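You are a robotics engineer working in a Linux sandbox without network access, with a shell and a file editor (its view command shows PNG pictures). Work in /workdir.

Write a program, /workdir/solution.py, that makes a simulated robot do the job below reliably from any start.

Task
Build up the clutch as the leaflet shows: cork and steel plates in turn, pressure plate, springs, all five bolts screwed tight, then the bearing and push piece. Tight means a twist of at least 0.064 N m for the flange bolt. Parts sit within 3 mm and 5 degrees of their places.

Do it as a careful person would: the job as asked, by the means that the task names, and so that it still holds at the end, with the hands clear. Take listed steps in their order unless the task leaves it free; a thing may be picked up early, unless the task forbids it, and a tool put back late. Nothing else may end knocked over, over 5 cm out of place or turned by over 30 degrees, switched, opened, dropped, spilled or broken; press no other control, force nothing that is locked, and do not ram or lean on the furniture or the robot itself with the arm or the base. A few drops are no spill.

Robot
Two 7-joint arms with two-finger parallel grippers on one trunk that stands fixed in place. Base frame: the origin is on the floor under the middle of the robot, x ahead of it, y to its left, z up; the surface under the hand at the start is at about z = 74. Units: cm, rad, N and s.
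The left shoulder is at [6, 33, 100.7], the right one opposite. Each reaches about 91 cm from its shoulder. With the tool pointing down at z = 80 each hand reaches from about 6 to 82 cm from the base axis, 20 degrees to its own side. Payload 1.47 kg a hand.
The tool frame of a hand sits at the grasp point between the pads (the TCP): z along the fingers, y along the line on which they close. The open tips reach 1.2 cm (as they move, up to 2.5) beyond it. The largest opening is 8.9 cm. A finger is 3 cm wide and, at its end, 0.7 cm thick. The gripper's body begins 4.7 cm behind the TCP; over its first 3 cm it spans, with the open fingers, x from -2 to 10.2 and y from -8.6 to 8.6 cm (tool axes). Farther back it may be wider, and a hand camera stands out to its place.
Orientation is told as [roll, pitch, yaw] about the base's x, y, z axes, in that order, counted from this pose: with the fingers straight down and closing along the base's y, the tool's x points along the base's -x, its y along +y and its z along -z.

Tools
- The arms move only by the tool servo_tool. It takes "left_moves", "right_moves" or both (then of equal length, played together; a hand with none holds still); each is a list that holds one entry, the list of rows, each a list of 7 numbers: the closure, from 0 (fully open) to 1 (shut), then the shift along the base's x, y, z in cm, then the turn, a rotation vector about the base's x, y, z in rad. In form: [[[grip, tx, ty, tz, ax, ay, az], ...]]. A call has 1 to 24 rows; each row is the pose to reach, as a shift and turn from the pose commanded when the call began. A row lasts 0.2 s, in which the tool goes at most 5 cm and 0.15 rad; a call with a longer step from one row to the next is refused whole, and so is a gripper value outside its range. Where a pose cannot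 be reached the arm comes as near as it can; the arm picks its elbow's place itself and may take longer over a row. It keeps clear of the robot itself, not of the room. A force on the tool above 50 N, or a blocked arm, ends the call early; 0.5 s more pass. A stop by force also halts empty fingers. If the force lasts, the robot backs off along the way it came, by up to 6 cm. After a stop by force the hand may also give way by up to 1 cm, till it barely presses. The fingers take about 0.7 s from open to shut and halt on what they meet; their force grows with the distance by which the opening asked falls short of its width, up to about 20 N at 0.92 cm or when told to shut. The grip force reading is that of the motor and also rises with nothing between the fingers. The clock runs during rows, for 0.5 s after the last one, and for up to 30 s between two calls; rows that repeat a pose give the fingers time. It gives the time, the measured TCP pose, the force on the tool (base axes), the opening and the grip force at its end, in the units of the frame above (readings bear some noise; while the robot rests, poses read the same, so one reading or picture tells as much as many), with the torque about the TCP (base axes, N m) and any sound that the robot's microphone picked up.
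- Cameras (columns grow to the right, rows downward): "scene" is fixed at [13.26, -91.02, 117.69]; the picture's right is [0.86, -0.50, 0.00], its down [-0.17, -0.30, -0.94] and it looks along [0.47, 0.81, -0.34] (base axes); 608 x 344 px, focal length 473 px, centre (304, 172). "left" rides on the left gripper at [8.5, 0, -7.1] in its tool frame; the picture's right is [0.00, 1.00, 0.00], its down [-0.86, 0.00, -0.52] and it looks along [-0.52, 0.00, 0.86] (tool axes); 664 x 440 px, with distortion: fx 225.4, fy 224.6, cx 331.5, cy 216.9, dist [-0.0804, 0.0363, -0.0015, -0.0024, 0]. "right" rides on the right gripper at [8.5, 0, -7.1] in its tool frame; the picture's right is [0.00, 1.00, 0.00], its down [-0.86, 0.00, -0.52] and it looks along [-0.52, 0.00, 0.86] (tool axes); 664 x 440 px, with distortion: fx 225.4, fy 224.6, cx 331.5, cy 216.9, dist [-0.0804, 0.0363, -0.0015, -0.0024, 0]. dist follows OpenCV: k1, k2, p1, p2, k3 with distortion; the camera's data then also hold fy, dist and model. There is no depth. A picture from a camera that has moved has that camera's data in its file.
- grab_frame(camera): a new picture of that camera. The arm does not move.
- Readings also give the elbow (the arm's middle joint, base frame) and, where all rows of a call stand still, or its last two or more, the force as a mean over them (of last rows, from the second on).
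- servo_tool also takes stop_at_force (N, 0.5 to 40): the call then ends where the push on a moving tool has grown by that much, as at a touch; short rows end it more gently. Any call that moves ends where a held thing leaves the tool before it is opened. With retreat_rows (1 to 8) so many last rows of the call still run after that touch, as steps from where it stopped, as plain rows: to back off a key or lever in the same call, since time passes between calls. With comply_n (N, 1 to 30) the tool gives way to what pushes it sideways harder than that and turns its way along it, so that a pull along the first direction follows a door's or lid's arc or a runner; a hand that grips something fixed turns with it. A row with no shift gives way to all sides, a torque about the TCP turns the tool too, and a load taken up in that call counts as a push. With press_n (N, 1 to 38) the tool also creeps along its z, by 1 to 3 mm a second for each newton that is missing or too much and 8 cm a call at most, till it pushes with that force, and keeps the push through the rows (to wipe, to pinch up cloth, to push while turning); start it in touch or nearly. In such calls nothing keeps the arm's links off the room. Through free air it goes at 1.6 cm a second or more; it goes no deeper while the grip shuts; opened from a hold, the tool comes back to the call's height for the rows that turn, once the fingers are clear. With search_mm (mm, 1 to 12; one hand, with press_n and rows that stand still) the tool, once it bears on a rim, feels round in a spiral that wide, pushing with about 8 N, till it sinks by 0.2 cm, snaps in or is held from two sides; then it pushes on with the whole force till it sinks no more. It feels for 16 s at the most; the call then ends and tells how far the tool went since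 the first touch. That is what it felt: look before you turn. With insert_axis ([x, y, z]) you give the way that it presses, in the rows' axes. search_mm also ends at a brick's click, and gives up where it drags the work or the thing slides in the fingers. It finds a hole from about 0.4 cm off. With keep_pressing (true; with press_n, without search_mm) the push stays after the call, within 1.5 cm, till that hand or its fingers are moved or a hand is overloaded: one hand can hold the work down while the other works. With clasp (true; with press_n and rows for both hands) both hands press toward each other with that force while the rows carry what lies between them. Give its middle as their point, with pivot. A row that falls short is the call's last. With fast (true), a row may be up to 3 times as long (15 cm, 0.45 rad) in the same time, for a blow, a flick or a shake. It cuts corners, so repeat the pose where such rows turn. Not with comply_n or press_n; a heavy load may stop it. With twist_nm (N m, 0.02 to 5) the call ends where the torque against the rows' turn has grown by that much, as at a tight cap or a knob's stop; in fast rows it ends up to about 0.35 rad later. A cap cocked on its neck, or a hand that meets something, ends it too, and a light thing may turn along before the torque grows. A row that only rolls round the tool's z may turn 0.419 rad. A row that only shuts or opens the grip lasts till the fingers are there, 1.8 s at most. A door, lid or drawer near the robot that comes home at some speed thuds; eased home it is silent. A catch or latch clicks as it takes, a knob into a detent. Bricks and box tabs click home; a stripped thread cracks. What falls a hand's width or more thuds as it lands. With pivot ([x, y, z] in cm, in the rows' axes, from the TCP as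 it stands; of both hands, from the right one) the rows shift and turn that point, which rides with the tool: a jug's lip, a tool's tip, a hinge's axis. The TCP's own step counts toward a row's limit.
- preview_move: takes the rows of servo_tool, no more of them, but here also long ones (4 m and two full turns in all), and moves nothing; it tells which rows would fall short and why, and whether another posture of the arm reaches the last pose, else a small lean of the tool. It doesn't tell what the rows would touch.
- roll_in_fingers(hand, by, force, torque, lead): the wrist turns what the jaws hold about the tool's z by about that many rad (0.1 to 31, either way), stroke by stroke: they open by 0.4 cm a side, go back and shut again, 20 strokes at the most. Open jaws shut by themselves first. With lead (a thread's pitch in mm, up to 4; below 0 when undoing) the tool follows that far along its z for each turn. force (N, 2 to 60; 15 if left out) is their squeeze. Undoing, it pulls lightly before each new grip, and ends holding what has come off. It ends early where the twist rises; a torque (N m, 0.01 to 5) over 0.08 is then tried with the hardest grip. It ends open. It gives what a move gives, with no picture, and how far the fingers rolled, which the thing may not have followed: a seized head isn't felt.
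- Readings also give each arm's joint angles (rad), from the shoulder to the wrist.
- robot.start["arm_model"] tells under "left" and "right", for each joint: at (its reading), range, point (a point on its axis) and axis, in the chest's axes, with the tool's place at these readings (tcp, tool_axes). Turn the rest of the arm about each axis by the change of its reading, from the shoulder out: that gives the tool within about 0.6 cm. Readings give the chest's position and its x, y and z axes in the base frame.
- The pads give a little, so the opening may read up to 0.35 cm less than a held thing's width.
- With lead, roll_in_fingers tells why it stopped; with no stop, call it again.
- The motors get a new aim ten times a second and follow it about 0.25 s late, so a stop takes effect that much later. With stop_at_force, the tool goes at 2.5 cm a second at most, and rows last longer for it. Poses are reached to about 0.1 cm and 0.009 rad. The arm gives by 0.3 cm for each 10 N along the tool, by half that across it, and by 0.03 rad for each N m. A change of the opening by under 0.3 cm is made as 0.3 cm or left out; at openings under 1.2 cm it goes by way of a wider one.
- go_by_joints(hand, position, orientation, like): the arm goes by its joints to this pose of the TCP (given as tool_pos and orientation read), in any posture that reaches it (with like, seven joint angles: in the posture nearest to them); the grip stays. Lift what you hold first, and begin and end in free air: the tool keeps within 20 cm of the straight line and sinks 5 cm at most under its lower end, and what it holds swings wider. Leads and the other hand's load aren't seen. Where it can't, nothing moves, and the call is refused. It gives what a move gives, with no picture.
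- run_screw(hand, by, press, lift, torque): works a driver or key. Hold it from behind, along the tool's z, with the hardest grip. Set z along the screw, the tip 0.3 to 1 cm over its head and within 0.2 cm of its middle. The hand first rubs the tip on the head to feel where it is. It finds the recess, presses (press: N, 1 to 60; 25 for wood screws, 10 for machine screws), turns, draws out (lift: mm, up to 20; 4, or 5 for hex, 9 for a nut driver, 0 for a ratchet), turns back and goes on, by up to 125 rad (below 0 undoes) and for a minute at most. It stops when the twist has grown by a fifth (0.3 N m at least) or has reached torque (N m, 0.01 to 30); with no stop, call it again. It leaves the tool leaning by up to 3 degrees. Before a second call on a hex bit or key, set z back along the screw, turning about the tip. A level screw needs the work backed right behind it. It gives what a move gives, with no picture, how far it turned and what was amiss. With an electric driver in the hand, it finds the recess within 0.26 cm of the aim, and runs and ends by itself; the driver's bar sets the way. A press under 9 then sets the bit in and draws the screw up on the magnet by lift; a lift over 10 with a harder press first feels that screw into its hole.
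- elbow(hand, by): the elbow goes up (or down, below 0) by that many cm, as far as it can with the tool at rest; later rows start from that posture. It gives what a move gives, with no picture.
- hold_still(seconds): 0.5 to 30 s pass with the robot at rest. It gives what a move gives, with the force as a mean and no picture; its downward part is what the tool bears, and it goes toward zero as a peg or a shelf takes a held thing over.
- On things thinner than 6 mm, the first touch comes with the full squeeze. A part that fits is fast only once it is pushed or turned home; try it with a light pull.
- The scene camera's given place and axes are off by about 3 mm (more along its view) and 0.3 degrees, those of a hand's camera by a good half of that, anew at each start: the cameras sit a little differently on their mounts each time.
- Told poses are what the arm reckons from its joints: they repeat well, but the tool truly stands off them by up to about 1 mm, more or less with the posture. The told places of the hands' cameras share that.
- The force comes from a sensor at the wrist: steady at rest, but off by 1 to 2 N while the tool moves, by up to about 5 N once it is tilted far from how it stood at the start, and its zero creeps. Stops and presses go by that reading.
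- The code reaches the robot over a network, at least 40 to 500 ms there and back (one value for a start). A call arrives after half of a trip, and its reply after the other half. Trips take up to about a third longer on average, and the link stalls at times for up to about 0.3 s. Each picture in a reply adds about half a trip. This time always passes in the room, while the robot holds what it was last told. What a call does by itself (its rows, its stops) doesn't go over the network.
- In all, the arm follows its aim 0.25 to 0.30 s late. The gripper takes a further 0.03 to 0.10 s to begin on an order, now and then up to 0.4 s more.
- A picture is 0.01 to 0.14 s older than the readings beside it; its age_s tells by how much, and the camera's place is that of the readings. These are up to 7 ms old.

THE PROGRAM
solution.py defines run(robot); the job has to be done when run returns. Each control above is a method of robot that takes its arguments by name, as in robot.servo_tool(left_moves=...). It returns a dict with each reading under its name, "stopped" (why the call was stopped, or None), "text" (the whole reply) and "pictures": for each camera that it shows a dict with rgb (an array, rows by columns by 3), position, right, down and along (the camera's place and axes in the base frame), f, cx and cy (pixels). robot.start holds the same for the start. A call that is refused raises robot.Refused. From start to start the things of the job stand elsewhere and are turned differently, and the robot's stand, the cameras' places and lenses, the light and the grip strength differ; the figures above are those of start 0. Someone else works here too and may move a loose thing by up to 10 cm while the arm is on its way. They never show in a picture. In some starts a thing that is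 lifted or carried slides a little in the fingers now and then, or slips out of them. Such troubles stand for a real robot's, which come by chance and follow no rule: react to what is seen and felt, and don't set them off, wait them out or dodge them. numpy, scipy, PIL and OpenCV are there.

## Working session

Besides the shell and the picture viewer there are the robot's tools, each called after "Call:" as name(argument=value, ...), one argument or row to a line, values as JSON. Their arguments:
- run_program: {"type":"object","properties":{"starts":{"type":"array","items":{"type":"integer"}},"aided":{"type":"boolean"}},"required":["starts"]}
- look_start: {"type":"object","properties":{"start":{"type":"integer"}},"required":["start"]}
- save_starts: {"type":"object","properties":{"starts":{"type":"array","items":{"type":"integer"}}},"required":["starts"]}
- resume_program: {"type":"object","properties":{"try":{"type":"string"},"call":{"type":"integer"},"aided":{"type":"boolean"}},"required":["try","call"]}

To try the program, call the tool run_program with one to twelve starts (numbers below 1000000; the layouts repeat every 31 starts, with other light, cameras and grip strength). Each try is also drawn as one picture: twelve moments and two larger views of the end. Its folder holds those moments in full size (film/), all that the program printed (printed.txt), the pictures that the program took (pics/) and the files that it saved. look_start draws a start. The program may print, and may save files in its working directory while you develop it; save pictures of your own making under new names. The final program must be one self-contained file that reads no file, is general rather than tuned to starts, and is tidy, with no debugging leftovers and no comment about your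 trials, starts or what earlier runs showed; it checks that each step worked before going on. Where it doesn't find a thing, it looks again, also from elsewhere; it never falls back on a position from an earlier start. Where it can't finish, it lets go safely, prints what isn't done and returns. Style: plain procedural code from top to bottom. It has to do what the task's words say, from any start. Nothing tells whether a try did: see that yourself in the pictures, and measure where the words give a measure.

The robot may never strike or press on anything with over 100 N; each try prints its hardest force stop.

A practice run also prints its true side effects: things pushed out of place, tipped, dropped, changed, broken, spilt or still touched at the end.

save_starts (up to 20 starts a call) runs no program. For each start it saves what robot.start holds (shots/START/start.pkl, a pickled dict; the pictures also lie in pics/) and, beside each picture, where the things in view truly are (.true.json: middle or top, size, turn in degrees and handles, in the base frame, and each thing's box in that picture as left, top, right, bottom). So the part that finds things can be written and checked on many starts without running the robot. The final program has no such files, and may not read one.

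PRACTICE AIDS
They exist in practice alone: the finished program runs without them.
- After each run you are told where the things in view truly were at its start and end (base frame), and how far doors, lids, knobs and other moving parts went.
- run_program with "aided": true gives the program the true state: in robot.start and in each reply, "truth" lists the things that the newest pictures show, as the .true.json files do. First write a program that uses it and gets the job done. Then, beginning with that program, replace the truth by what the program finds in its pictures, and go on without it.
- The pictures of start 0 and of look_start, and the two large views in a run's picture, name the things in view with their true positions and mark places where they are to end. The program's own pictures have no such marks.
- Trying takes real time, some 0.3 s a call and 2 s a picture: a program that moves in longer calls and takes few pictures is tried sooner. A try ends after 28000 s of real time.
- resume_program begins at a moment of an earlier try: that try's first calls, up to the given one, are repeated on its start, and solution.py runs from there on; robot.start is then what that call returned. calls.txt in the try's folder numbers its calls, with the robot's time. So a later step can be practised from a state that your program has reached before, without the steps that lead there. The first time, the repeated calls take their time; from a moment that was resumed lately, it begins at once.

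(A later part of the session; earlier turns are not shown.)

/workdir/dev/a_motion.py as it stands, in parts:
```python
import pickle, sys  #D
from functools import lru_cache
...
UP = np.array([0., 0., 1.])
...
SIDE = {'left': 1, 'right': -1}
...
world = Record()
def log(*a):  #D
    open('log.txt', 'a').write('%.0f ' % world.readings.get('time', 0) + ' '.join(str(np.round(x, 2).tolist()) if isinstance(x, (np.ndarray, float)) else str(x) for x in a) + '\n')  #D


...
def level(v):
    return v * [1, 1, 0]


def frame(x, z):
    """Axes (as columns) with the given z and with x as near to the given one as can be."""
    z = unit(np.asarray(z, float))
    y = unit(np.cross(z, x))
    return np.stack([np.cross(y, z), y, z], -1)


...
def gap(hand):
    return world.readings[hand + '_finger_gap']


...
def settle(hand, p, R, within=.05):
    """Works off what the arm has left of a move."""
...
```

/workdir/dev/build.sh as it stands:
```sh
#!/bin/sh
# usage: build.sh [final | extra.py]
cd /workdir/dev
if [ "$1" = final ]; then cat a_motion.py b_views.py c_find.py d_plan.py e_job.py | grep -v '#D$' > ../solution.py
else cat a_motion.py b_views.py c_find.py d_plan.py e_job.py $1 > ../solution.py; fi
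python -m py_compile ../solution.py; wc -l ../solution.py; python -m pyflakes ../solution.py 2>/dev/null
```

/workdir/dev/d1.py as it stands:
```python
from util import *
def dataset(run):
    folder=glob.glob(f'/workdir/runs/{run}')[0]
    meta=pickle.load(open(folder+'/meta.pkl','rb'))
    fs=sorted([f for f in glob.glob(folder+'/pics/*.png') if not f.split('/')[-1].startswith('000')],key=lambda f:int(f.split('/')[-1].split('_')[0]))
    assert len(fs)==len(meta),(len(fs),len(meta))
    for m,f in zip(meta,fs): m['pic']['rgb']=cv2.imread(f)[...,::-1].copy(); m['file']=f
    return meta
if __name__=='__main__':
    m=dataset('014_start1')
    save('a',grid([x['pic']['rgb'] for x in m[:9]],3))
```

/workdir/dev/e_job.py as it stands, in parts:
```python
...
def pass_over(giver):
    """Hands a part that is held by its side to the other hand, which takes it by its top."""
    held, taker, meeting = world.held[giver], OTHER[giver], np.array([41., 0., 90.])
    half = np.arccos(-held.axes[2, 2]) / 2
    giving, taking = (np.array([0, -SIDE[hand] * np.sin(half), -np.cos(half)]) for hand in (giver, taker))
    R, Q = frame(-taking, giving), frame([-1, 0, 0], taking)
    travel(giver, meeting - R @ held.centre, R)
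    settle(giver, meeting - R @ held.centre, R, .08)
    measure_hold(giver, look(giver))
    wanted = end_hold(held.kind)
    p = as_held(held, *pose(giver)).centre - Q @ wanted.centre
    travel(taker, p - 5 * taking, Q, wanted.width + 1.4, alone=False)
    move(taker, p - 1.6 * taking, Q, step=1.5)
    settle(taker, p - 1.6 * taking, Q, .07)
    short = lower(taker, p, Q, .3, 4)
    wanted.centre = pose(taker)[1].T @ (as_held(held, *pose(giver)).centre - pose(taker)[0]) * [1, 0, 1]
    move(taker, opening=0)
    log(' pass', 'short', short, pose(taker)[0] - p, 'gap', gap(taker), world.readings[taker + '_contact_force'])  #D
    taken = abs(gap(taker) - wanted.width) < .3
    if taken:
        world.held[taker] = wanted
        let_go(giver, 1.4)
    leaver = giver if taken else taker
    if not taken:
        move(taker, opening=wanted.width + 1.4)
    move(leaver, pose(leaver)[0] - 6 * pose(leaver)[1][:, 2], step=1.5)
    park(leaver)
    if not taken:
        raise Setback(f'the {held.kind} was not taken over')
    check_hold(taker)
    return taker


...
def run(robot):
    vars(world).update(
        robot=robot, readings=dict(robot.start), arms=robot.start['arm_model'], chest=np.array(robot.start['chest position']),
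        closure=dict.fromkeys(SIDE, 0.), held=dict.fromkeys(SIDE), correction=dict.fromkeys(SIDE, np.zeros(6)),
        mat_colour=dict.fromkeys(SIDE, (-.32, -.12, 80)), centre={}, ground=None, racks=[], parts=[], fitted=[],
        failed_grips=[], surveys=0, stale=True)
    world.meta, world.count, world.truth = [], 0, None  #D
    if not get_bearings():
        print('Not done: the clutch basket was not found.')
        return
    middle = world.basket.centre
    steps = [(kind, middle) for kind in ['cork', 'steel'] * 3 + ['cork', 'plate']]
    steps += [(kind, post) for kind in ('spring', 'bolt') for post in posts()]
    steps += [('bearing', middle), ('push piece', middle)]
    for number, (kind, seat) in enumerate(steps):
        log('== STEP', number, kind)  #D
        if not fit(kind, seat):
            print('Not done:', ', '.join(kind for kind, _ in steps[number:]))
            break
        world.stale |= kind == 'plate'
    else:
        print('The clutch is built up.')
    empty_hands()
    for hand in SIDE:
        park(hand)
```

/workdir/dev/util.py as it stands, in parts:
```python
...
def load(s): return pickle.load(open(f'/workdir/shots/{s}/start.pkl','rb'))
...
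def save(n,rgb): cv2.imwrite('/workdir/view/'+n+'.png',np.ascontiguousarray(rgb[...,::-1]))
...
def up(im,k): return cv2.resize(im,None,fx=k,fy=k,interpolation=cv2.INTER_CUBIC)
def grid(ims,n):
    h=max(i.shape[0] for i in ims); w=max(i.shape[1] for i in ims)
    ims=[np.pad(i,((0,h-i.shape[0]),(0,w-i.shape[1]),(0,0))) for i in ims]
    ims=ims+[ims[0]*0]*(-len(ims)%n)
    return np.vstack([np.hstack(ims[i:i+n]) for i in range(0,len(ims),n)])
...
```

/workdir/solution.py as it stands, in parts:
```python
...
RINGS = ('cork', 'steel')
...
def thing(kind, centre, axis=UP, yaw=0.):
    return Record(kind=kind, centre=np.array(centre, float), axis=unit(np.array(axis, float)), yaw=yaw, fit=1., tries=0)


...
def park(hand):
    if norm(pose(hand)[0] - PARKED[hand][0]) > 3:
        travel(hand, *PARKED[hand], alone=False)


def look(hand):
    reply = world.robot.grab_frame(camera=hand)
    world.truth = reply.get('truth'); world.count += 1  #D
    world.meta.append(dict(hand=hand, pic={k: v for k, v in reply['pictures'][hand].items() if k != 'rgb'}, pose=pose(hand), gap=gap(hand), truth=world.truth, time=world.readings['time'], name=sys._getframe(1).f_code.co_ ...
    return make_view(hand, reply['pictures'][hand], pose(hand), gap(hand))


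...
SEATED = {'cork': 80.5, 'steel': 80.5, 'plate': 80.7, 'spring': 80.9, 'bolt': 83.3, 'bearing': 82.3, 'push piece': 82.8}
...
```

```bash
cd /workdir/dev; cat > mkresume.py <<'E'
"""usage: mkresume.py RUN STEP [LAST]  -> builds solution.py that resumes there; prints the call number"""
import sys,pickle,base64,zlib,os,re,glob
from util import load
run,step=sys.argv[1],int(sys.argv[2]); last=int(sys.argv[3]) if len(sys.argv)>3 else 99
folder=glob.glob(f'/workdir/runs/{run}*')[0]
f=f'{folder}/state_{step}.pkl'
if os.path.exists(f):
    raw=open(f,'rb').read(); st=pickle.loads(zlib.decompress(raw)); t=st['at']
    calls=[l.split() for l in open(folder+'/calls.txt') if re.match(r'\d+ ',l)]
    print('call',[c[:4] for c in calls if abs(float(c[1])-t)<.45], t)
else:
    s=load(int(folder.split('start')[-1])); raw=zlib.compress(pickle.dumps(dict(arms=s['arm_model'],fresh=True)))
open('x_resume.py','w').write(f'''
import base64, zlib
STATE=pickle.loads(zlib.decompress(base64.b64decode({base64.b64encode(raw)!r})))
_run,_fit,_bearings=run,fit,get_bearings
STEP=[-1]
def get_bearings():
    if STATE.get('fresh'): return _bearings()
    vars(world).update(STATE); return True
def fit(kind,seat):
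    STEP[0]+=1
    if STEP[0]<{step} or STEP[0]>{last}:
        if STATE.get('fresh') and kind not in RINGS and STEP[0]<{step}: world.fitted.append(thing(kind, level(seat) + UP * (82.75 if kind == 'bolt' else SEATED[kind]), yaw=world.basket.yaw))
        return True
    return _fit(kind,seat)
def run(robot):
    robot.start.setdefault('arm_model',STATE['arms'])
    if STATE.get('fresh'): robot.start['pictures']={{h:robot.grab_frame(camera=h)['pictures'][h] for h in SIDE}}
    _run(robot)
''')
os.system('./build.sh x_resume.py')
E
python - <<'E'
import re
s=open('e_job.py').read()
s=s.replace("""        log('== STEP', number, kind)  #D
""","""        log('== STEP', number, kind)  #D
        open('state_%d.pkl' % number, 'wb').write(zlib.compress(pickle.dumps({'at': world.readings['time'], **{k: v for k, v in vars(world).items() if k not in ('robot', 'readings', 'meta', 'count', 'results', 'tried')}})))  #D
""")
s=s.replace("frame([-1, 0, 0], taking)","frame([1, 0, 0], taking)")
s=s.replace("""    settle(taker, p - 1.6 * taking, Q, .07)
""","""    settle(taker, p - 1.6 * taking, Q, .07)
    look(taker)  #D
""")
s=s.replace("""    taken = abs(gap(taker)""","""    look(taker)  #D
    taken = abs(gap(taker)""")
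s=s.replace("""    park(leaver)
""","""    look(taker)  #D
    park(leaver)
""")
open('e_job.py','w').write(s)
s=open('a_motion.py').read()
s=s.replace("import pickle, sys  #D","import pickle, sys, zlib  #D")
open('a_motion.py','w').write(s)
E
python mkresume.py 016_start5 11
```

```text
1543 ../solution.py
```

Call:
resume_program(
  try="016_start5",
  call=262,
  aided=true,
)

```text
start 5: the program ran to its end; ended at 1892 s after 504 calls; force stops 0; side effects: none; picture: runs/017_start5/film.png
truly, at the start (base frame, cm): cork friction plate middle [51.3, 25.7, 75.5], turned -88.0 degrees; steel clutch plate middle [53.8, -13.0, 75.5], turned -80.0 degrees; cork friction plate middle [50.8, 41.7, 75.5], turned -62.0 degrees; steel clutch plate middle [53.6, -29.0, 75.5], turned -58.0 degrees; cork friction plate middle [67.2, 26.2, 75.5], turned -35.0 degrees; steel clutch plate middle [82.0, -31.9, 75.5], turned -42.0 degrees; cork friction plate middle [66.8, 42.2, 75.5], turned -10.0 degrees; pressure plate middle [73.3, -14.6, 75.6], turned -85.0 degrees; clutch spring middle [58.9, 13.1, 76.4], turned -64.0 degrees; clutch spring middle [52.1, 33.3, 76.1], turned 130.0 degrees; clutch spring middle [59.0, 38.7, 75.6], turned 174.0 degrees; clutch spring middle [50.9, 25.7, 75.2], turned 40.0 degrees; clutch spring middle [50.2, -3.0, 74.7], turned -83.0 degrees; release bearing middle [76.1, 34.7, 74.5], turned -153.0 degrees; push piece middle [82.0, 1.0, 75.4], turned -90.0 degrees; flange bolt middle [49.3, 11.8, 74.9], turned 7.0 degrees
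truly, at the end (base frame, cm): pressure plate middle [61.5, 5.0, 80.7], turned -90.0 degrees; push piece middle [61.5, 5.0, 82.8], turned -50.0 degrees; flange bolt middle [59.2, 3.3, 82.7], turned -111.0 degrees; flange bolt middle [59.2, 6.7, 82.7], turned -120.0 degrees; flange bolt middle [62.4, 7.7, 82.7], turned 150.0 degrees; ribbed board middle [51.1, 33.7, 74.7], turned -88.0 degrees; ribbed board middle [53.7, -21.0, 74.7], turned -91.0 degrees; ribbed board middle [67.1, 34.2, 74.7], turned -88.0 degrees
Trying again: there is no room to grip the spring
Trying again: there is no room to grip the spring
Trying again: there is no room to grip the spring
Trying again: the bolt did not get tight
Trying again: the bolt is not where it was
Trying again: the grip on the push piece failed
Trying again: the grip on the push piece failed
The clutch is built up.
```

```bash
cd /workdir; grep -v -E "expected|contorted" runs/017_start5/log.txt | cut -c1-210 | sed -n 1,175p
```

```text
434 calibrate right [0.02, 0.1, -0.24] [0.02, 0.17, 0.15] [61.61, 5.1, 74.0] -0.03 0.34 4
448 calibrate left [-0.1, 0.11, 0.32] [0.04, 0.03, 0.09] [61.52, 5.01, 74.0] -0.18 0.31 3
448 SURVEY spr[50, -3] spr[51, 26] bol[49, 12] pus[82, 1] bol[74, 9] bol[74, 5] bol[74, 1] bol[74, -3] bea[76, 35] bea[94, 27]
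448 == STEP 0 cork
448 == STEP 1 steel
448 == STEP 2 cork
448 == STEP 3 steel
448 == STEP 4 cork
448 == STEP 5 steel
448 == STEP 6 cork
448 == STEP 7 plate
448 == STEP 8 spring
448 == STEP 9 spring
448 == STEP 10 spring
448 == STEP 11 spring
475 SURVEY spr[50, -3] spr[51, 26] bol[74, 9] pus[82, 1] bol[74, -3] bol[49, 12] bea[76, 35] bol[74, 5] bol[74, 1]
475 TRY spring [50.27, -2.85, 74.76] 0
487  seen spring [50.32, -2.85, 74.71] tilt 89 yaw 0 fit 0.90 pic 21 TRUTH [-0.12, -0.15, -0.01] yaw -83 tilt 90
490  hover spring [50.32, -2.86, 74.72] tilt 89 yaw 0 fit 0.88 pic 22 TRUTH [-0.12, -0.14, -0.02] yaw -83 tilt 90
490  grip right pass pass lean 0.00 cost 0.0 open 2.8 [48.93, -3.03, 76.83]
495  shut short 0.0 gap 1.44 of 1.5 [0.05, -0.0, -0.01] [0.2, 0.0, 0.1]
501   measured spring [41.13, -0.04, 89.9] tilt 38 yaw 96 fit 0.88 pic 23 TRUTH [-0.13, -0.06, 0.0] yaw 17 tilt 136
509  pass short 0.0 [0.01, -0.0, -0.01] gap 1.44 [-0.1, 0.0, 0.5]
518   measured spring [59.3, 3.32, 85.57] tilt 0 yaw 119 fit 1.00 pic 27 TRUTH [0.0, 0.08, -0.17] yaw -37 tilt 179
518   posts [0, 1, 4] [-0.03, -0.09, 0.0] [-0.04, -0.04, 0.0]
518  seat left [59.22, 3.3, 84.93] entry 87.56 lean 0.00 q7 -0.6
524   feel [0.0, 0.0] depth 2.59 short 0.0 [0.1, -0.1, -0.2]
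527  done spring [59.25, 3.39, 80.9] tilt 0 yaw 0 fit 1.00 pic 28 TRUTH [-0.05, -0.09, 0.0] yaw -39 tilt 180
527 == STEP 12 spring
527 TRY spring [50.97, 25.75, 75.16] 0
533  seen spring [50.98, 25.71, 75.15] tilt 89 yaw 0 fit 0.89 pic 30 TRUTH [-0.08, -0.01, 0.05] yaw 40 tilt 90
533 SETBACK there is no room to grip the spring
533 TRY spring [50.98, 25.71, 75.15] 1
540  seen spring [50.96, 25.72, 75.24] tilt 89 yaw 0 fit 0.87 pic 32 TRUTH [-0.06, -0.02, -0.04] yaw 40 tilt 90
543  hover spring [50.97, 25.71, 75.2] tilt 89 yaw 0 fit 0.89 pic 33 TRUTH [-0.07, -0.01, -0.0] yaw 40 tilt 90
543 SETBACK there is no room to grip the spring
543 TRY spring [50.97, 25.71, 75.2] 1
550  seen spring [50.96, 25.71, 75.3] tilt 89 yaw 0 fit 0.88 pic 35 TRUTH [-0.06, -0.01, -0.1] yaw 40 tilt 90
558  hover spring [50.95, 25.71, 75.24] tilt 89 yaw 0 fit 0.88 pic 36 TRUTH [-0.05, -0.01, -0.04] yaw 40 tilt 90
560  hover spring [50.96, 25.7, 75.22] tilt 89 yaw 0 fit 0.87 pic 37 TRUTH [-0.06, 0.0, -0.02] yaw 40 tilt 90
560 SETBACK there is no room to grip the spring
560 TRY spring [50.96, 25.7, 75.22] 1
566  seen spring [50.99, 25.7, 75.26] tilt 89 yaw 0 fit 0.88 pic 39 TRUTH [-0.09, -0.0, -0.06] yaw 40 tilt 90
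568  hover spring [50.97, 25.71, 75.28] tilt 89 yaw 0 fit 0.88 pic 40 TRUTH [-0.07, -0.01, -0.08] yaw 40 tilt 90
571  hover spring [50.96, 25.73, 75.26] tilt 89 yaw 0 fit 0.89 pic 41 TRUTH [-0.06, -0.03, -0.06] yaw 40 tilt 90
571  grip left rough rest lean 0.00 cost 2.6 open 4.5 [50.96, 25.73, 77.85]
576  shut short 0.0 gap 3.2 of 3.2 [-0.03, -0.03, 0.01] [0.6, -0.2, 1.3]
583    stopped: stopped in row 9 (left hand): the force on the tool changed by as much as was asked; the commanded p
586  set down spring [42.0, -0.04, 74.79] [-0.19, 0.98, -0.0]
586 TRY spring [42.0, -0.04, 74.79] 0
592  seen spring [42.01, -0.0, 74.71] tilt 89 yaw 0 fit 0.90 pic 43 TRUTH [-0.01, 0.0, -0.01] yaw 10 tilt 90
595  hover spring [42.01, -0.01, 74.7] tilt 89 yaw 0 fit 0.91 pic 44 TRUTH [-0.01, 0.01, -0.0] yaw 10 tilt 90
595  grip left pass pass lean 0.00 cost 0.0 open 2.8 [41.76, 1.37, 76.81]
600  shut short 0.0 gap 1.44 of 1.5 [-0.03, -0.02, -0.05] [-0.1, 0.0, -0.2]
605   measured spring [41.07, 0.04, 89.87] tilt 43 yaw -10 fit 0.90 pic 45 TRUTH [-0.07, -0.04, 0.23] yaw -16 tilt 135
613  pass short 0.0 [-0.03, 0.06, -0.01] gap 1.44 [0.0, 1.2, 0.1]
622   measured spring [62.47, 2.39, 85.59] tilt 0 yaw -120 fit 1.00 pic 49 TRUTH [-0.07, 0.01, 0.01] yaw 37 tilt 179
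622   posts [0, 1, 2, 3] [0.01, 0.06, 0.0] [0.04, 0.04, 0.0]
622  seat right [62.43, 2.36, 84.93] entry 87.48 lean 0.00 q7 -0.5
626    stopped: stopped in row 6 (right hand): the force on the tool changed by as much as was asked; the commanded 
626   feel [0.0, 0.0] depth 0.12 short 2.43 [0.5, 0.0, 0.6]
632    stopped: stopped in row 6 (right hand): the force on the tool changed by as much as was asked; the commanded 
632   feel [0.14, 0.0] depth 0.06 short 2.49 [0.7, -0.3, 0.4]
640    stopped: stopped in row 7 (right hand): the force on the tool changed by as much as was asked; the commanded 
640   feel [0.04, 0.13] depth 0.05 short 2.5 [0.7, 0.1, 0.9]
647    stopped: stopped in row 6 (right hand): the force on the tool changed by as much as was asked; the commanded 
647   feel [-0.11, 0.08] depth 0.11 short 2.44 [1.1, -0.7, 0.4]
656   feel [-0.11, -0.08] depth 2.56 short 0.0 [0.9, 0.2, 0.0]
659  done spring [62.44, 2.34, 80.9] tilt 0 yaw 0 fit 1.00 pic 50 TRUTH [-0.04, -0.04, 0.0] yaw 38 tilt 180
659 == STEP 13 bolt
659 TRY bolt [74.0, 9.03, 75.5] 0
670  seen bolt [74.04, 8.99, 75.5] tilt 0 yaw 0 fit 0.82 pic 52 
672  hover bolt [74.03, 9.0, 75.5] tilt 0 yaw 0 fit 0.85 pic 53 
672  grip left fit seat lean 0.10 cost 0.2 open 2.5 [73.86, 8.82, 78.29]
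677  shut short 0.0 gap 1.32 of 1.2 [0.02, -0.07, -0.08] [0.0, -0.3, 0.0]
684   measured bolt [64.42, 4.92, 85.04] tilt 0 yaw -80 fit 1.00 pic 54 
684   posts [0, 3, 4] [-0.03, -0.04, 0.0] [-0.04, -0.04, 0.0]
684  seat left [64.15, 5.17, 85.98] entry 86.43 lean 0.10 q7 -0.1
691    stopped: stopped in row 5 (left hand): it sank and bears again, or is held from two sides; the commanded pose
691   search depth 0.42 [-0.02, -0.06, 0.03] ['the left tool went since the first touch: [-0.02, 0.02, -0.01]']
694  done bolt [64.42, 5.04, 83.3] tilt 0 yaw 0 fit 1.00 pic 55 
699  screw left short 0.0 0.08
759   rolled ['fingers rolled: 18.85'] [-0.07, -0.03, -0.24] 2.0
826   rolled ['fingers rolled: 18.675'] [-0.04, -0.04, -0.42] 1.88
846    stopped: the twist at the wrist rose to the torque asked for
846   rolled ['fingers rolled: 0.035'] [-0.03, -0.04, -0.4] 1.88
847 == STEP 14 bolt
847 TRY bolt [74.04, -2.95, 75.5] 0
858  seen bolt [74.12, -2.9, 75.5] tilt 0 yaw 0 fit 0.81 pic 58 
861  hover bolt [74.11, -2.9, 75.5] tilt 0 yaw 0 fit 0.79 pic 59 
861  grip right fit seat lean 0.20 cost 0.5 open 2.5 [73.86, -3.33, 78.33]
867  shut short 0.0 gap 1.2 of 1.2 [0.01, -0.04, -0.07] [0.9, 0.4, 0.6]
881   measured bolt [62.4, 7.78, 85.08] tilt 0 yaw -119 fit 1.00 pic 60 
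881   posts [1, 2, 3] [0.07, 0.03, 0.0] [0.04, 0.04, 0.0]
881  seat right [62.27, 8.25, 86.08] entry 86.53 lean 0.20 q7 -1.3
897    stopped: stopped in row 5 (right hand): it sank and bears again, or is held from two sides; the commanded pos
897   search depth 1.07 [0.2, 0.68, -0.62] ['the right tool went since the first touch: [0.15, 0.61, -1.0]']
899  done bolt [62.46, 7.76, 83.3] tilt 0 yaw 0 fit 1.00 pic 61 
908  screw right short 0.0 0.01
910    stopped: the jaws are shut, and hold nothing
910   rolled ['fingers rolled: 0.0'] [-0.07, -0.01, -0.04] 0.0
911 SETBACK the bolt did not get tight
911 TRY bolt [74.03, 1.04, 75.5] 0
924  seen bolt [74.04, 0.98, 75.5] tilt 0 yaw 0 fit 0.79 pic 64 
928  hover bolt [74.04, 0.98, 75.5] tilt 0 yaw 0 fit 0.83 pic 65 
928  grip left fit seat lean 0.20 cost 0.5 open 2.5 [73.91, 1.46, 78.33]
935  shut short 0.0 gap 1.32 of 1.2 [0.01, 0.0, 0.0] [0.1, -0.2, 0.1]
944   measured bolt [62.42, 7.77, 85.1] tilt 0 yaw -120 fit 1.00 pic 66 
944   posts [1, 3, 4] [-0.11, -0.07, 0.0] [-0.04, -0.04, 0.0]
944  seat left [62.82, 7.56, 86.12] entry 86.57 lean 0.20 q7 0.2
959    stopped: stopped in row 5 (left hand): it sank and bears again, or is held from two sides; the commanded pose
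959   search depth 0.45 [-0.02, -0.0, -0.0] ['the left tool went since the first touch: [-0.06, 0.03, -0.02]']
961  done bolt [62.46, 7.76, 83.3] tilt 0 yaw 0 fit 1.00 pic 67 
969  screw left short 0.0 0.12
1029   rolled ['fingers rolled: 18.85'] [-0.07, -0.04, -0.17] 1.88
1104    stopped: the twist at the wrist rose to the torque asked for
1104   rolled ['fingers rolled: 17.959'] [-0.07, -0.13, -0.41] 1.88
1105 == STEP 15 bolt
1105 TRY bolt [74.03, 5.04, 75.5] 0
1114  seen bolt [74.02, 5.0, 75.5] tilt 0 yaw 0 fit 0.81 pic 70 
1118  hover bolt [74.01, 5.02, 75.5] tilt 0 yaw 0 fit 0.82 pic 71 
1118  grip left fit seat lean 0.10 cost 0.2 open 2.5 [73.77, 5.08, 78.29]
1123  shut short 0.0 gap 1.2 of 1.2 [0.03, 0.03, 0.13] [0.9, -0.1, 2.2]
1129   measured bolt [59.29, 6.74, 85.15] tilt 0 yaw -20 fit 1.00 pic 72 
1129   posts [2, 3, 4] [-0.07, -0.04, 0.0] [-0.04, -0.04, 0.0]
1129  seat left [58.98, 6.85, 86.04] entry 86.49 lean 0.10 q7 -0.1
1140    stopped: stopped in row 5 (left hand): it sank and bears again, or is held from two sides; the commanded pose
1140   search depth 0.32 [0.05, -0.05, 0.13] ['the left tool went since the first touch: [-0.03, 0.0, -0.01]']
1142  done bolt [59.27, 6.74, 83.3] tilt 0 yaw 0 fit 1.00 pic 73 
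1150  screw left short 0.0 0.03
1217   rolled ['fingers rolled: 18.867'] [-0.1, -0.04, -0.24] 1.88
1291    stopped: the twist at the wrist rose to the torque asked for
1291   rolled ['fingers rolled: 17.977'] [-0.06, -0.07, -0.48] 1.88
1292 == STEP 16 bolt
1292 TRY bolt [49.36, 11.83, 74.99] 0
1303  seen bolt [49.39, 11.9, 74.93] tilt 108 yaw 0 fit 0.83 pic 76 TRUTH [-0.09, -0.1, -0.03] yaw 7 tilt 108
1306  hover bolt [49.37, 11.89, 74.93] tilt 107 yaw 0 fit 0.84 pic 77 TRUTH [-0.07, -0.09, -0.03] yaw 7 tilt 108
1306  grip right pass pass lean 0.00 cost 0.0 open 1.9 [47.44, 11.66, 77.26]
1311  shut short 0.0 gap 0.56 of 0.6 [-0.04, -0.0, -0.04] [0.6, 0.4, 0.2]
1319   measured bolt [41.11, 0.02, 89.97] tilt 52 yaw 83 fit 0.77 pic 78 TRUTH [-0.11, -0.02, -0.17] yaw -99 tilt 52
1328  pass short 0.0 [-0.1, -0.02, -0.01] gap 1.24 [0.4, 0.3, -0.1]
1338   measured bolt [59.32, 3.28, 85.1] tilt 0 yaw 160 fit 1.00 pic 82 TRUTH [-0.02, 0.02, -0.1] yaw -112 tilt 2
1338   posts [3, 4] [-0.04, -0.09, 0.0] [-0.04, -0.04, 0.0]
1338  seat left [59.12, 3.33, 86.12] entry 86.57 lean 0.00 q7 0.2
1350    stopped: stopped in row 5 (left hand): it sank and bears again, or is held from two sides; the commanded pose
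1350   search depth 0.32 [-0.06, 0.01, 0.13] ['the left tool went since the first touch: [-0.04, 0.01, -0.01]']
1352  done bolt [59.25, 3.39, 83.3] tilt 0 yaw 0 fit 1.00 pic 83 TRUTH [-0.05, -0.09, 0.0] yaw -111 tilt 0
1359  screw left short 0.0 0.06
1419   rolled ['fingers rolled: 18.85'] [-0.04, -0.06, -0.23] 1.88
1493    stopped: the twist at the wrist rose to the torque asked for
1493   rolled ['fingers rolled: 17.959'] [-0.08, -0.12, -0.57] 1.88
1494 == STEP 17 bolt
1494 TRY bolt [67.76, 9.31, 76.89] 0
1502    not found; saw [] pic 86
1502 SETBACK the bolt is not where it was
1529 SURVEY pus[82, 1] bol[57, 18] bea[76, 35]
1529 TRY bolt [57.06, 17.88, 75.26] 0
1546  seen bolt [57.01, 17.84, 75.2] tilt 179 yaw 0 fit 0.85 pic 96 
1549  hover bolt [57.02, 17.86, 75.2] tilt 179 yaw 0 fit 0.86 pic 97 
1549  grip left rough rest lean 0.30 cost 1.4 open 3.1 [56.49, 18.16, 77.15]
1556  shut short 0.0 gap 1.8 of 1.8 [0.04, 0.01, -0.01] [0.3, -0.1, 0.2]
1569  set down bolt [43.24, 0.02, 75.18] [0.81, -0.0, -0.59]
1569 TRY bolt [43.24, 0.02, 75.18] 0
1576  seen bolt [42.8, 0.34, 74.94] tilt 107 yaw 0 fit 0.82 pic 99 
1582  hover bolt [42.78, 0.33, 74.98] tilt 107 yaw 0 fit 0.84 pic 100 
1582  grip left pass pass lean 0.00 cost 0.0 open 1.9 [40.86, 0.64, 77.3]
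1587  shut short 0.0 gap 0.56 of 0.6 [0.04, -0.0, 0.04] [0.2, -0.2, -0.2]
1593   measured bolt [41.06, 0.06, 89.96] tilt 52 yaw -80 fit 0.78 pic 101 
1601  pass short 0.0 [-0.01, -0.0, 0.02] gap 1.2 [0.3, 0.0, -0.2]
1612   measured bolt [62.53, 2.35, 85.07] tilt 0 yaw -139 fit 1.00 pic 105 
1612   posts [4] [0.0, 0.03, 0.0] [0.04, 0.04, 0.0]
1612  seat right [62.44, 2.37, 86.14] entry 86.59 lean 0.00 q7 -0.2
1622    stopped: stopped in row 5 (right hand): it sank and bears again, or is held from two sides; the commanded pos
1622   search depth 0.38 [-0.07, -0.12, 0.07] ['the right tool went since the first touch: [-0.15, -0.18, -0.39]']
1625  done bolt [62.44, 2.34, 83.3] tilt 0 yaw 0 fit 1.00 pic 106 
```

View /workdir/runs/017_start5/film.png

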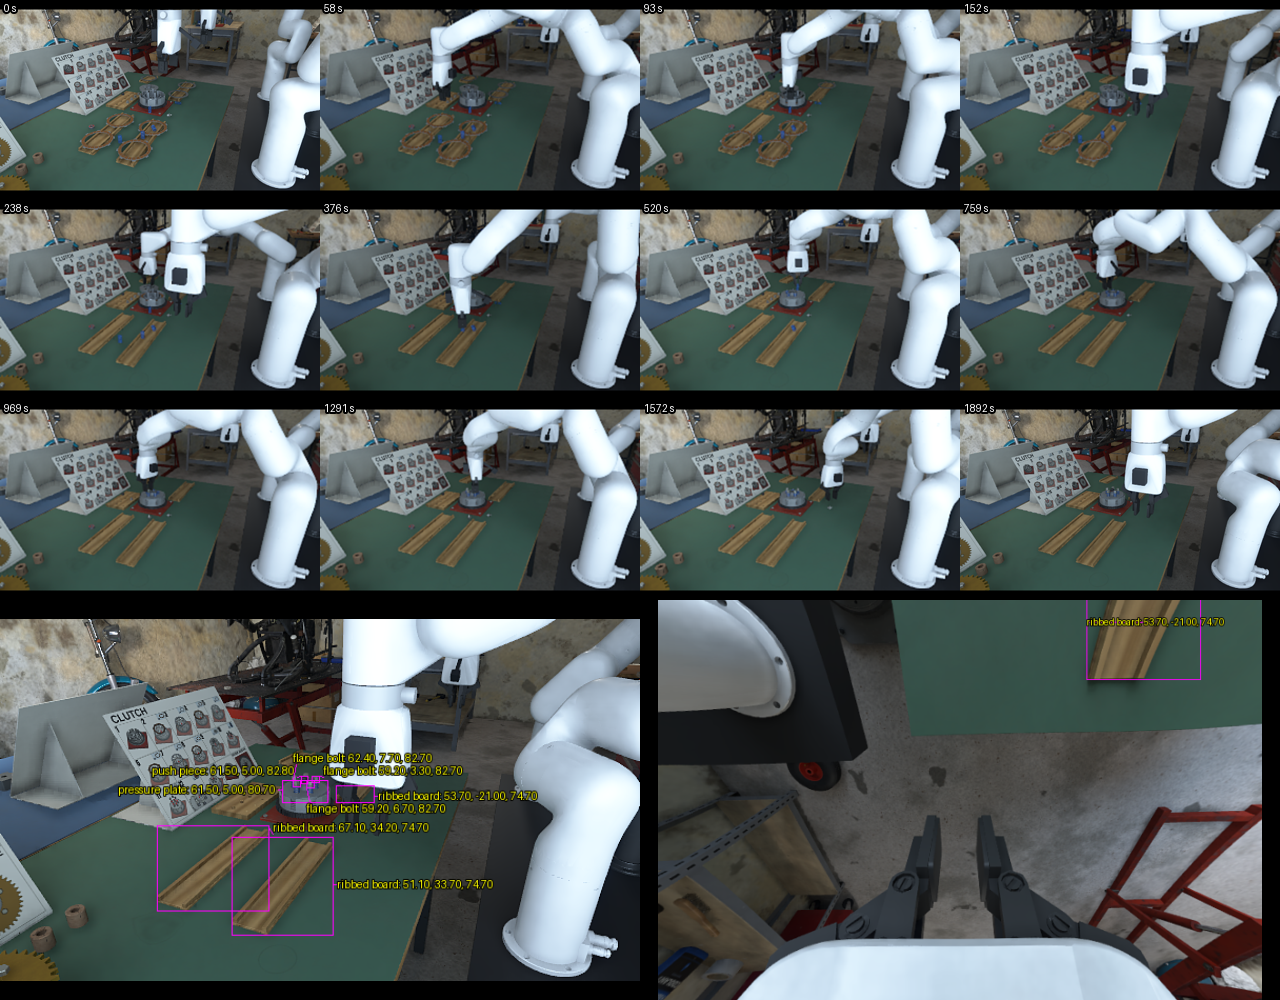

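```bash
cd /workdir; grep -v -E "expected|contorted|stopped: stopped" runs/017_start5/log.txt | cut -c1-190 | awk '$1>=1630'; cd dev; cat > pics.py <<'E'
"""pics.py RUN n1 n2 ... : zoomed crops of the program's pictures (round the fingers), or full with -f"""
import sys
from d1 import *
full='-f' in sys.argv; a=[x for x in sys.argv[1:] if x!='-f']
folder=glob.glob(f'/workdir/runs/{a[0]}*')[0]
fs=sorted([f for f in glob.glob(folder+'/pics/*.png') if not f.split('/')[-1].startswith('000')],key=lambda f:int(f.split('/')[-1].split('_')[0]))
n=len(pickle.load(open(folder+'/meta.pkl','rb'))); fs=fs[len(fs)-n:] if len(fs)-n in (0,2) else fs
ims=[]
for k in a[1:]:
    im=cv2.imread(fs[int(k)-1])[...,::-1]
    im=im.copy() if full else up(im[110:330,222:442],1.8)
    cv2.putText(im,k,(5,20),0,.7,(255,255,0),2); ims.append(im)
save('a',grid(ims,2 if full else 4))
E
python pics.py 017 24 25 26 27 79 80 81 82 60 61 62 63
```

```text
1632  screw right short 0.0 -0.06
1692   rolled ['fingers rolled: 18.675'] [-0.11, -0.09, -0.34] 1.88
1765    stopped: the twist at the wrist rose to the torque asked for
1765   rolled ['fingers rolled: 17.959'] [-0.07, -0.13, -0.6] 1.88
1766 == STEP 18 bearing
1766 TRY bearing [76.15, 34.75, 74.76] 0
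1780  seen bearing [76.14, 34.76, 74.5] tilt 0 yaw 0 fit 0.83 pic 109 TRUTH [-0.04, -0.06, 0.0] yaw -153 tilt 0
1783  hover bearing [76.13, 34.78, 74.5] tilt 0 yaw 0 fit 0.85 pic 110 TRUTH [-0.03, -0.08, 0.0] yaw -153 tilt 0
1783  grip left fit seat lean 0.00 cost 0.0 open 3.8 [76.13, 34.78, 76.92]
1788  shut short 0.0 gap 2.6 of 2.5 [-0.01, -0.01, 0.08] [0.5, -0.1, 0.6]
1794   measured bearing [61.47, 4.96, 85.28] tilt 0 yaw -40 fit 0.79 pic 111 TRUTH [-0.07, 0.04, 0.02] yaw 167 tilt 1
1794   posts [] [-0.04, -0.04, 0.0] [-0.04, -0.04, 0.0]
1794  seat left [61.52, 5.01, 86.45] entry 85.24 lean 0.01 q7 0.8
1799   lowered 0.0 [0.0, -0.12, 0.01]
1802  done bearing [61.57, 5.05, 82.3] tilt 0 yaw 0 fit 1.00 pic 112 TRUTH [-0.07, -0.05, 0.0] yaw 171 tilt 0
1802 == STEP 19 push piece
1802 TRY push piece [81.93, 1.11, 75.4] 0
1810  seen push piece [81.96, 1.11, 76.68] tilt 178 yaw 0 fit 0.66 pic 114 TRUTH [0.04, -0.11, -1.28] yaw -90 tilt 0
1818  hover push piece [82.03, 1.2, 76.9] tilt 174 yaw 0 fit 0.40 pic 115 TRUTH [-0.03, -0.2, -1.5] yaw -90 tilt 0
1818  grip left rough rest lean 0.62 cost 1.9 open 3.0 [81.39, 2.2, 78.55]
1825  shut short 0.0 gap 0.0 of 1.7 [0.1, 0.09, 0.22] [-0.5, 2.0, 3.8]
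1828 SETBACK the grip on the push piece failed
1828 TRY push piece [82.03, 1.2, 76.9] 1
1838  seen push piece [82.26, 0.91, 76.79] tilt 179 yaw 0 fit 0.67 pic 117 TRUTH [0.04, -0.11, -1.39] yaw -87 tilt 0
1843  hover push piece [82.32, 0.91, 77.63] tilt 178 yaw 0 fit 0.32 pic 118 TRUTH [-0.02, -0.11, -2.23] yaw -87 tilt 0
1843  grip left rough rest lean 0.50 cost 1.7 open 2.9 [81.48, 1.39, 79.42]
1850  shut short 0.0 gap 0.0 of 1.6 [-0.06, 0.0, -0.08] [0.3, 0.2, 0.2]
1852 SETBACK the grip on the push piece failed
1852 TRY push piece [82.32, 0.91, 77.63] 1
1861  seen push piece [82.26, 0.91, 75.4] tilt 0 yaw 0 fit 0.69 pic 120 TRUTH [0.04, -0.11, -0.0] yaw -87 tilt 0
1870  hover push piece [82.31, 0.93, 75.4] tilt 0 yaw 0 fit 0.73 pic 121 TRUTH [-0.01, -0.13, -0.0] yaw -87 tilt 0
1870  grip right fit seat lean 0.50 cost 1.8 open 2.9 [81.25, 0.32, 78.4]
1876  shut short 0.0 gap 1.59 of 1.6 [0.02, -0.05, -0.01] [0.8, 1.4, 2.2]
1882   measured push piece [61.7, 5.07, 85.39] tilt 0 yaw 39 fit 1.00 pic 122 TRUTH [-0.1, -0.07, 0.01] yaw -47 tilt 1
1882   posts [] [0.04, 0.04, 0.0] [0.04, 0.04, 0.0]
1882  seat right [61.19, 3.95, 86.2] entry 86.97 lean 0.50 q7 -0.9
1886   feel [0.0, 0.0] depth 0.82 short 0.0 [1.1, 0.7, 0.7]
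1889  done push piece [61.57, 5.05, 82.8] tilt 0 yaw 0 fit 1.00 pic 123 TRUTH [-0.07, -0.05, 0.0] yaw -50 tilt 0
```

View /workdir/view/a.png

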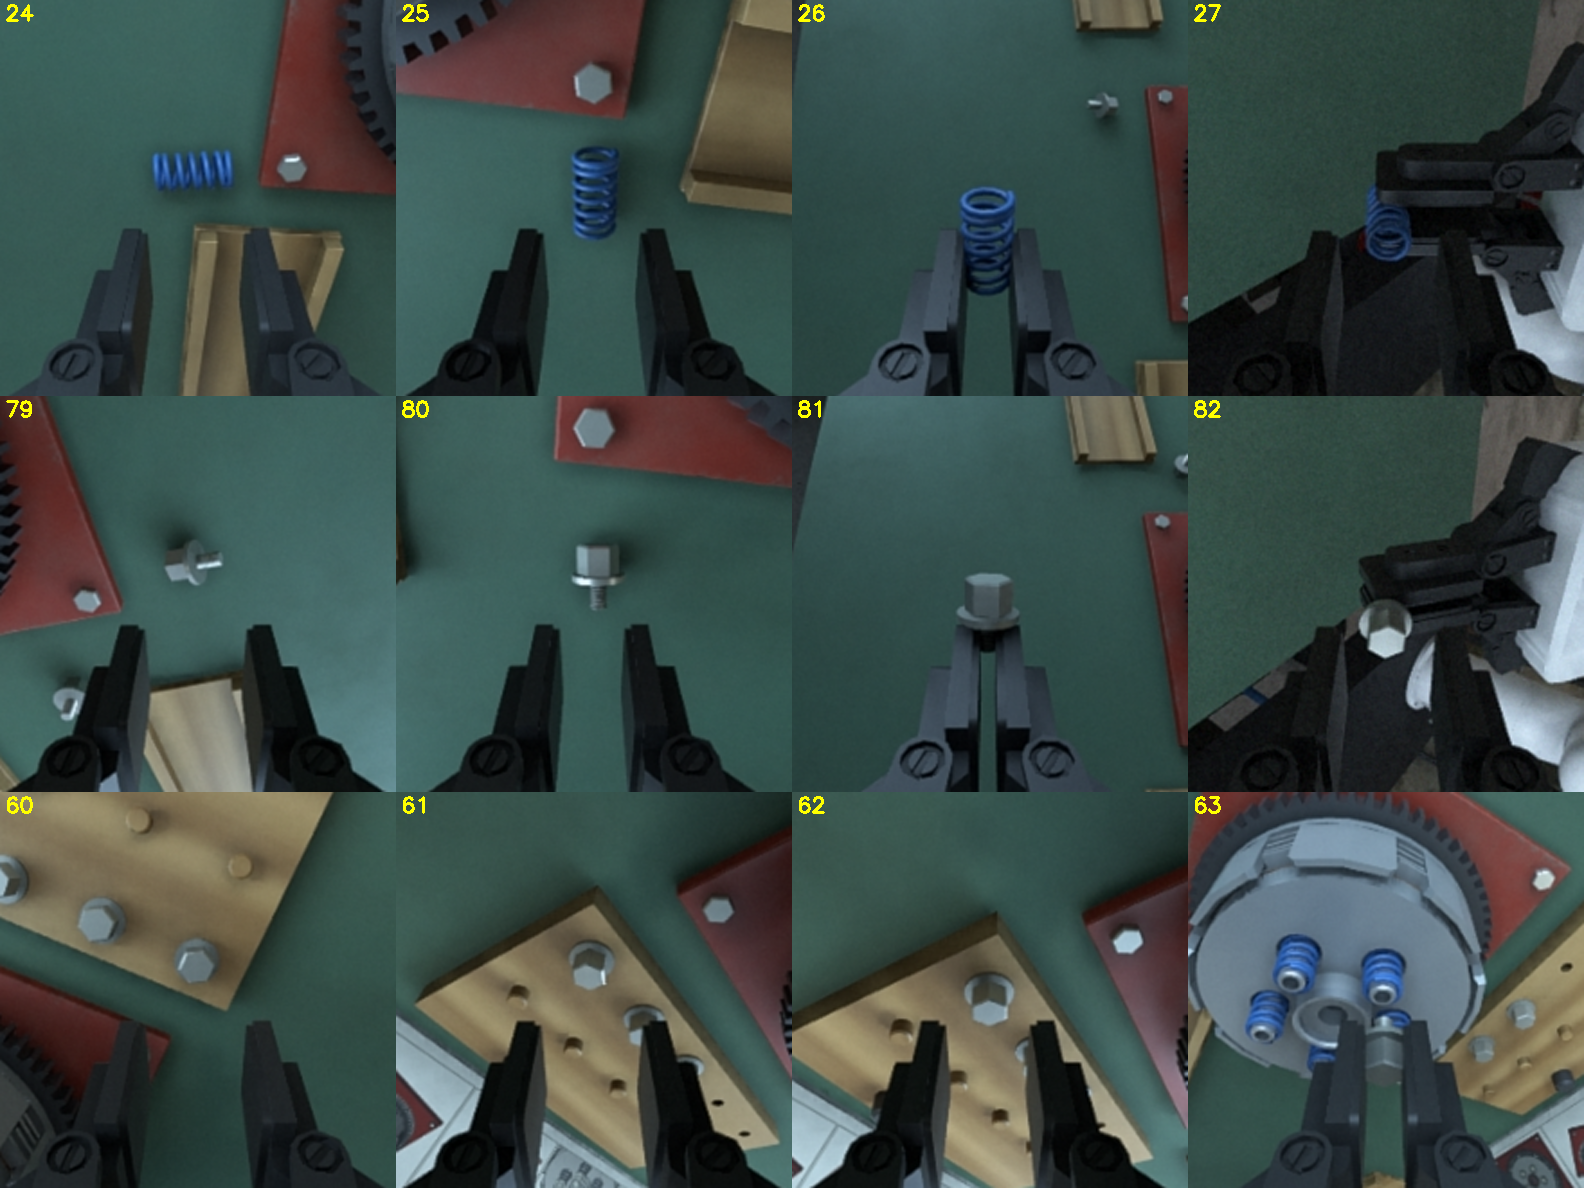

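```bash
cd /workdir/dev; sed -i 's/fs=fs\[len(fs)-n:\] if len(fs)-n in (0,2) else fs/fs=fs[len(fs)-n:]/' pics.py; ls ../runs/017_start5/pics | head -12; python pics.py 017 60 61 62 54 55 56 66 67 113 114 115 123
```

```text
301_left.json
301_left.png
302_left.json
302_left.png
303_right.json
303_right.png
308_right.json
308_right.png
310_right.json
310_right.png
312_right.json
312_right.png
```

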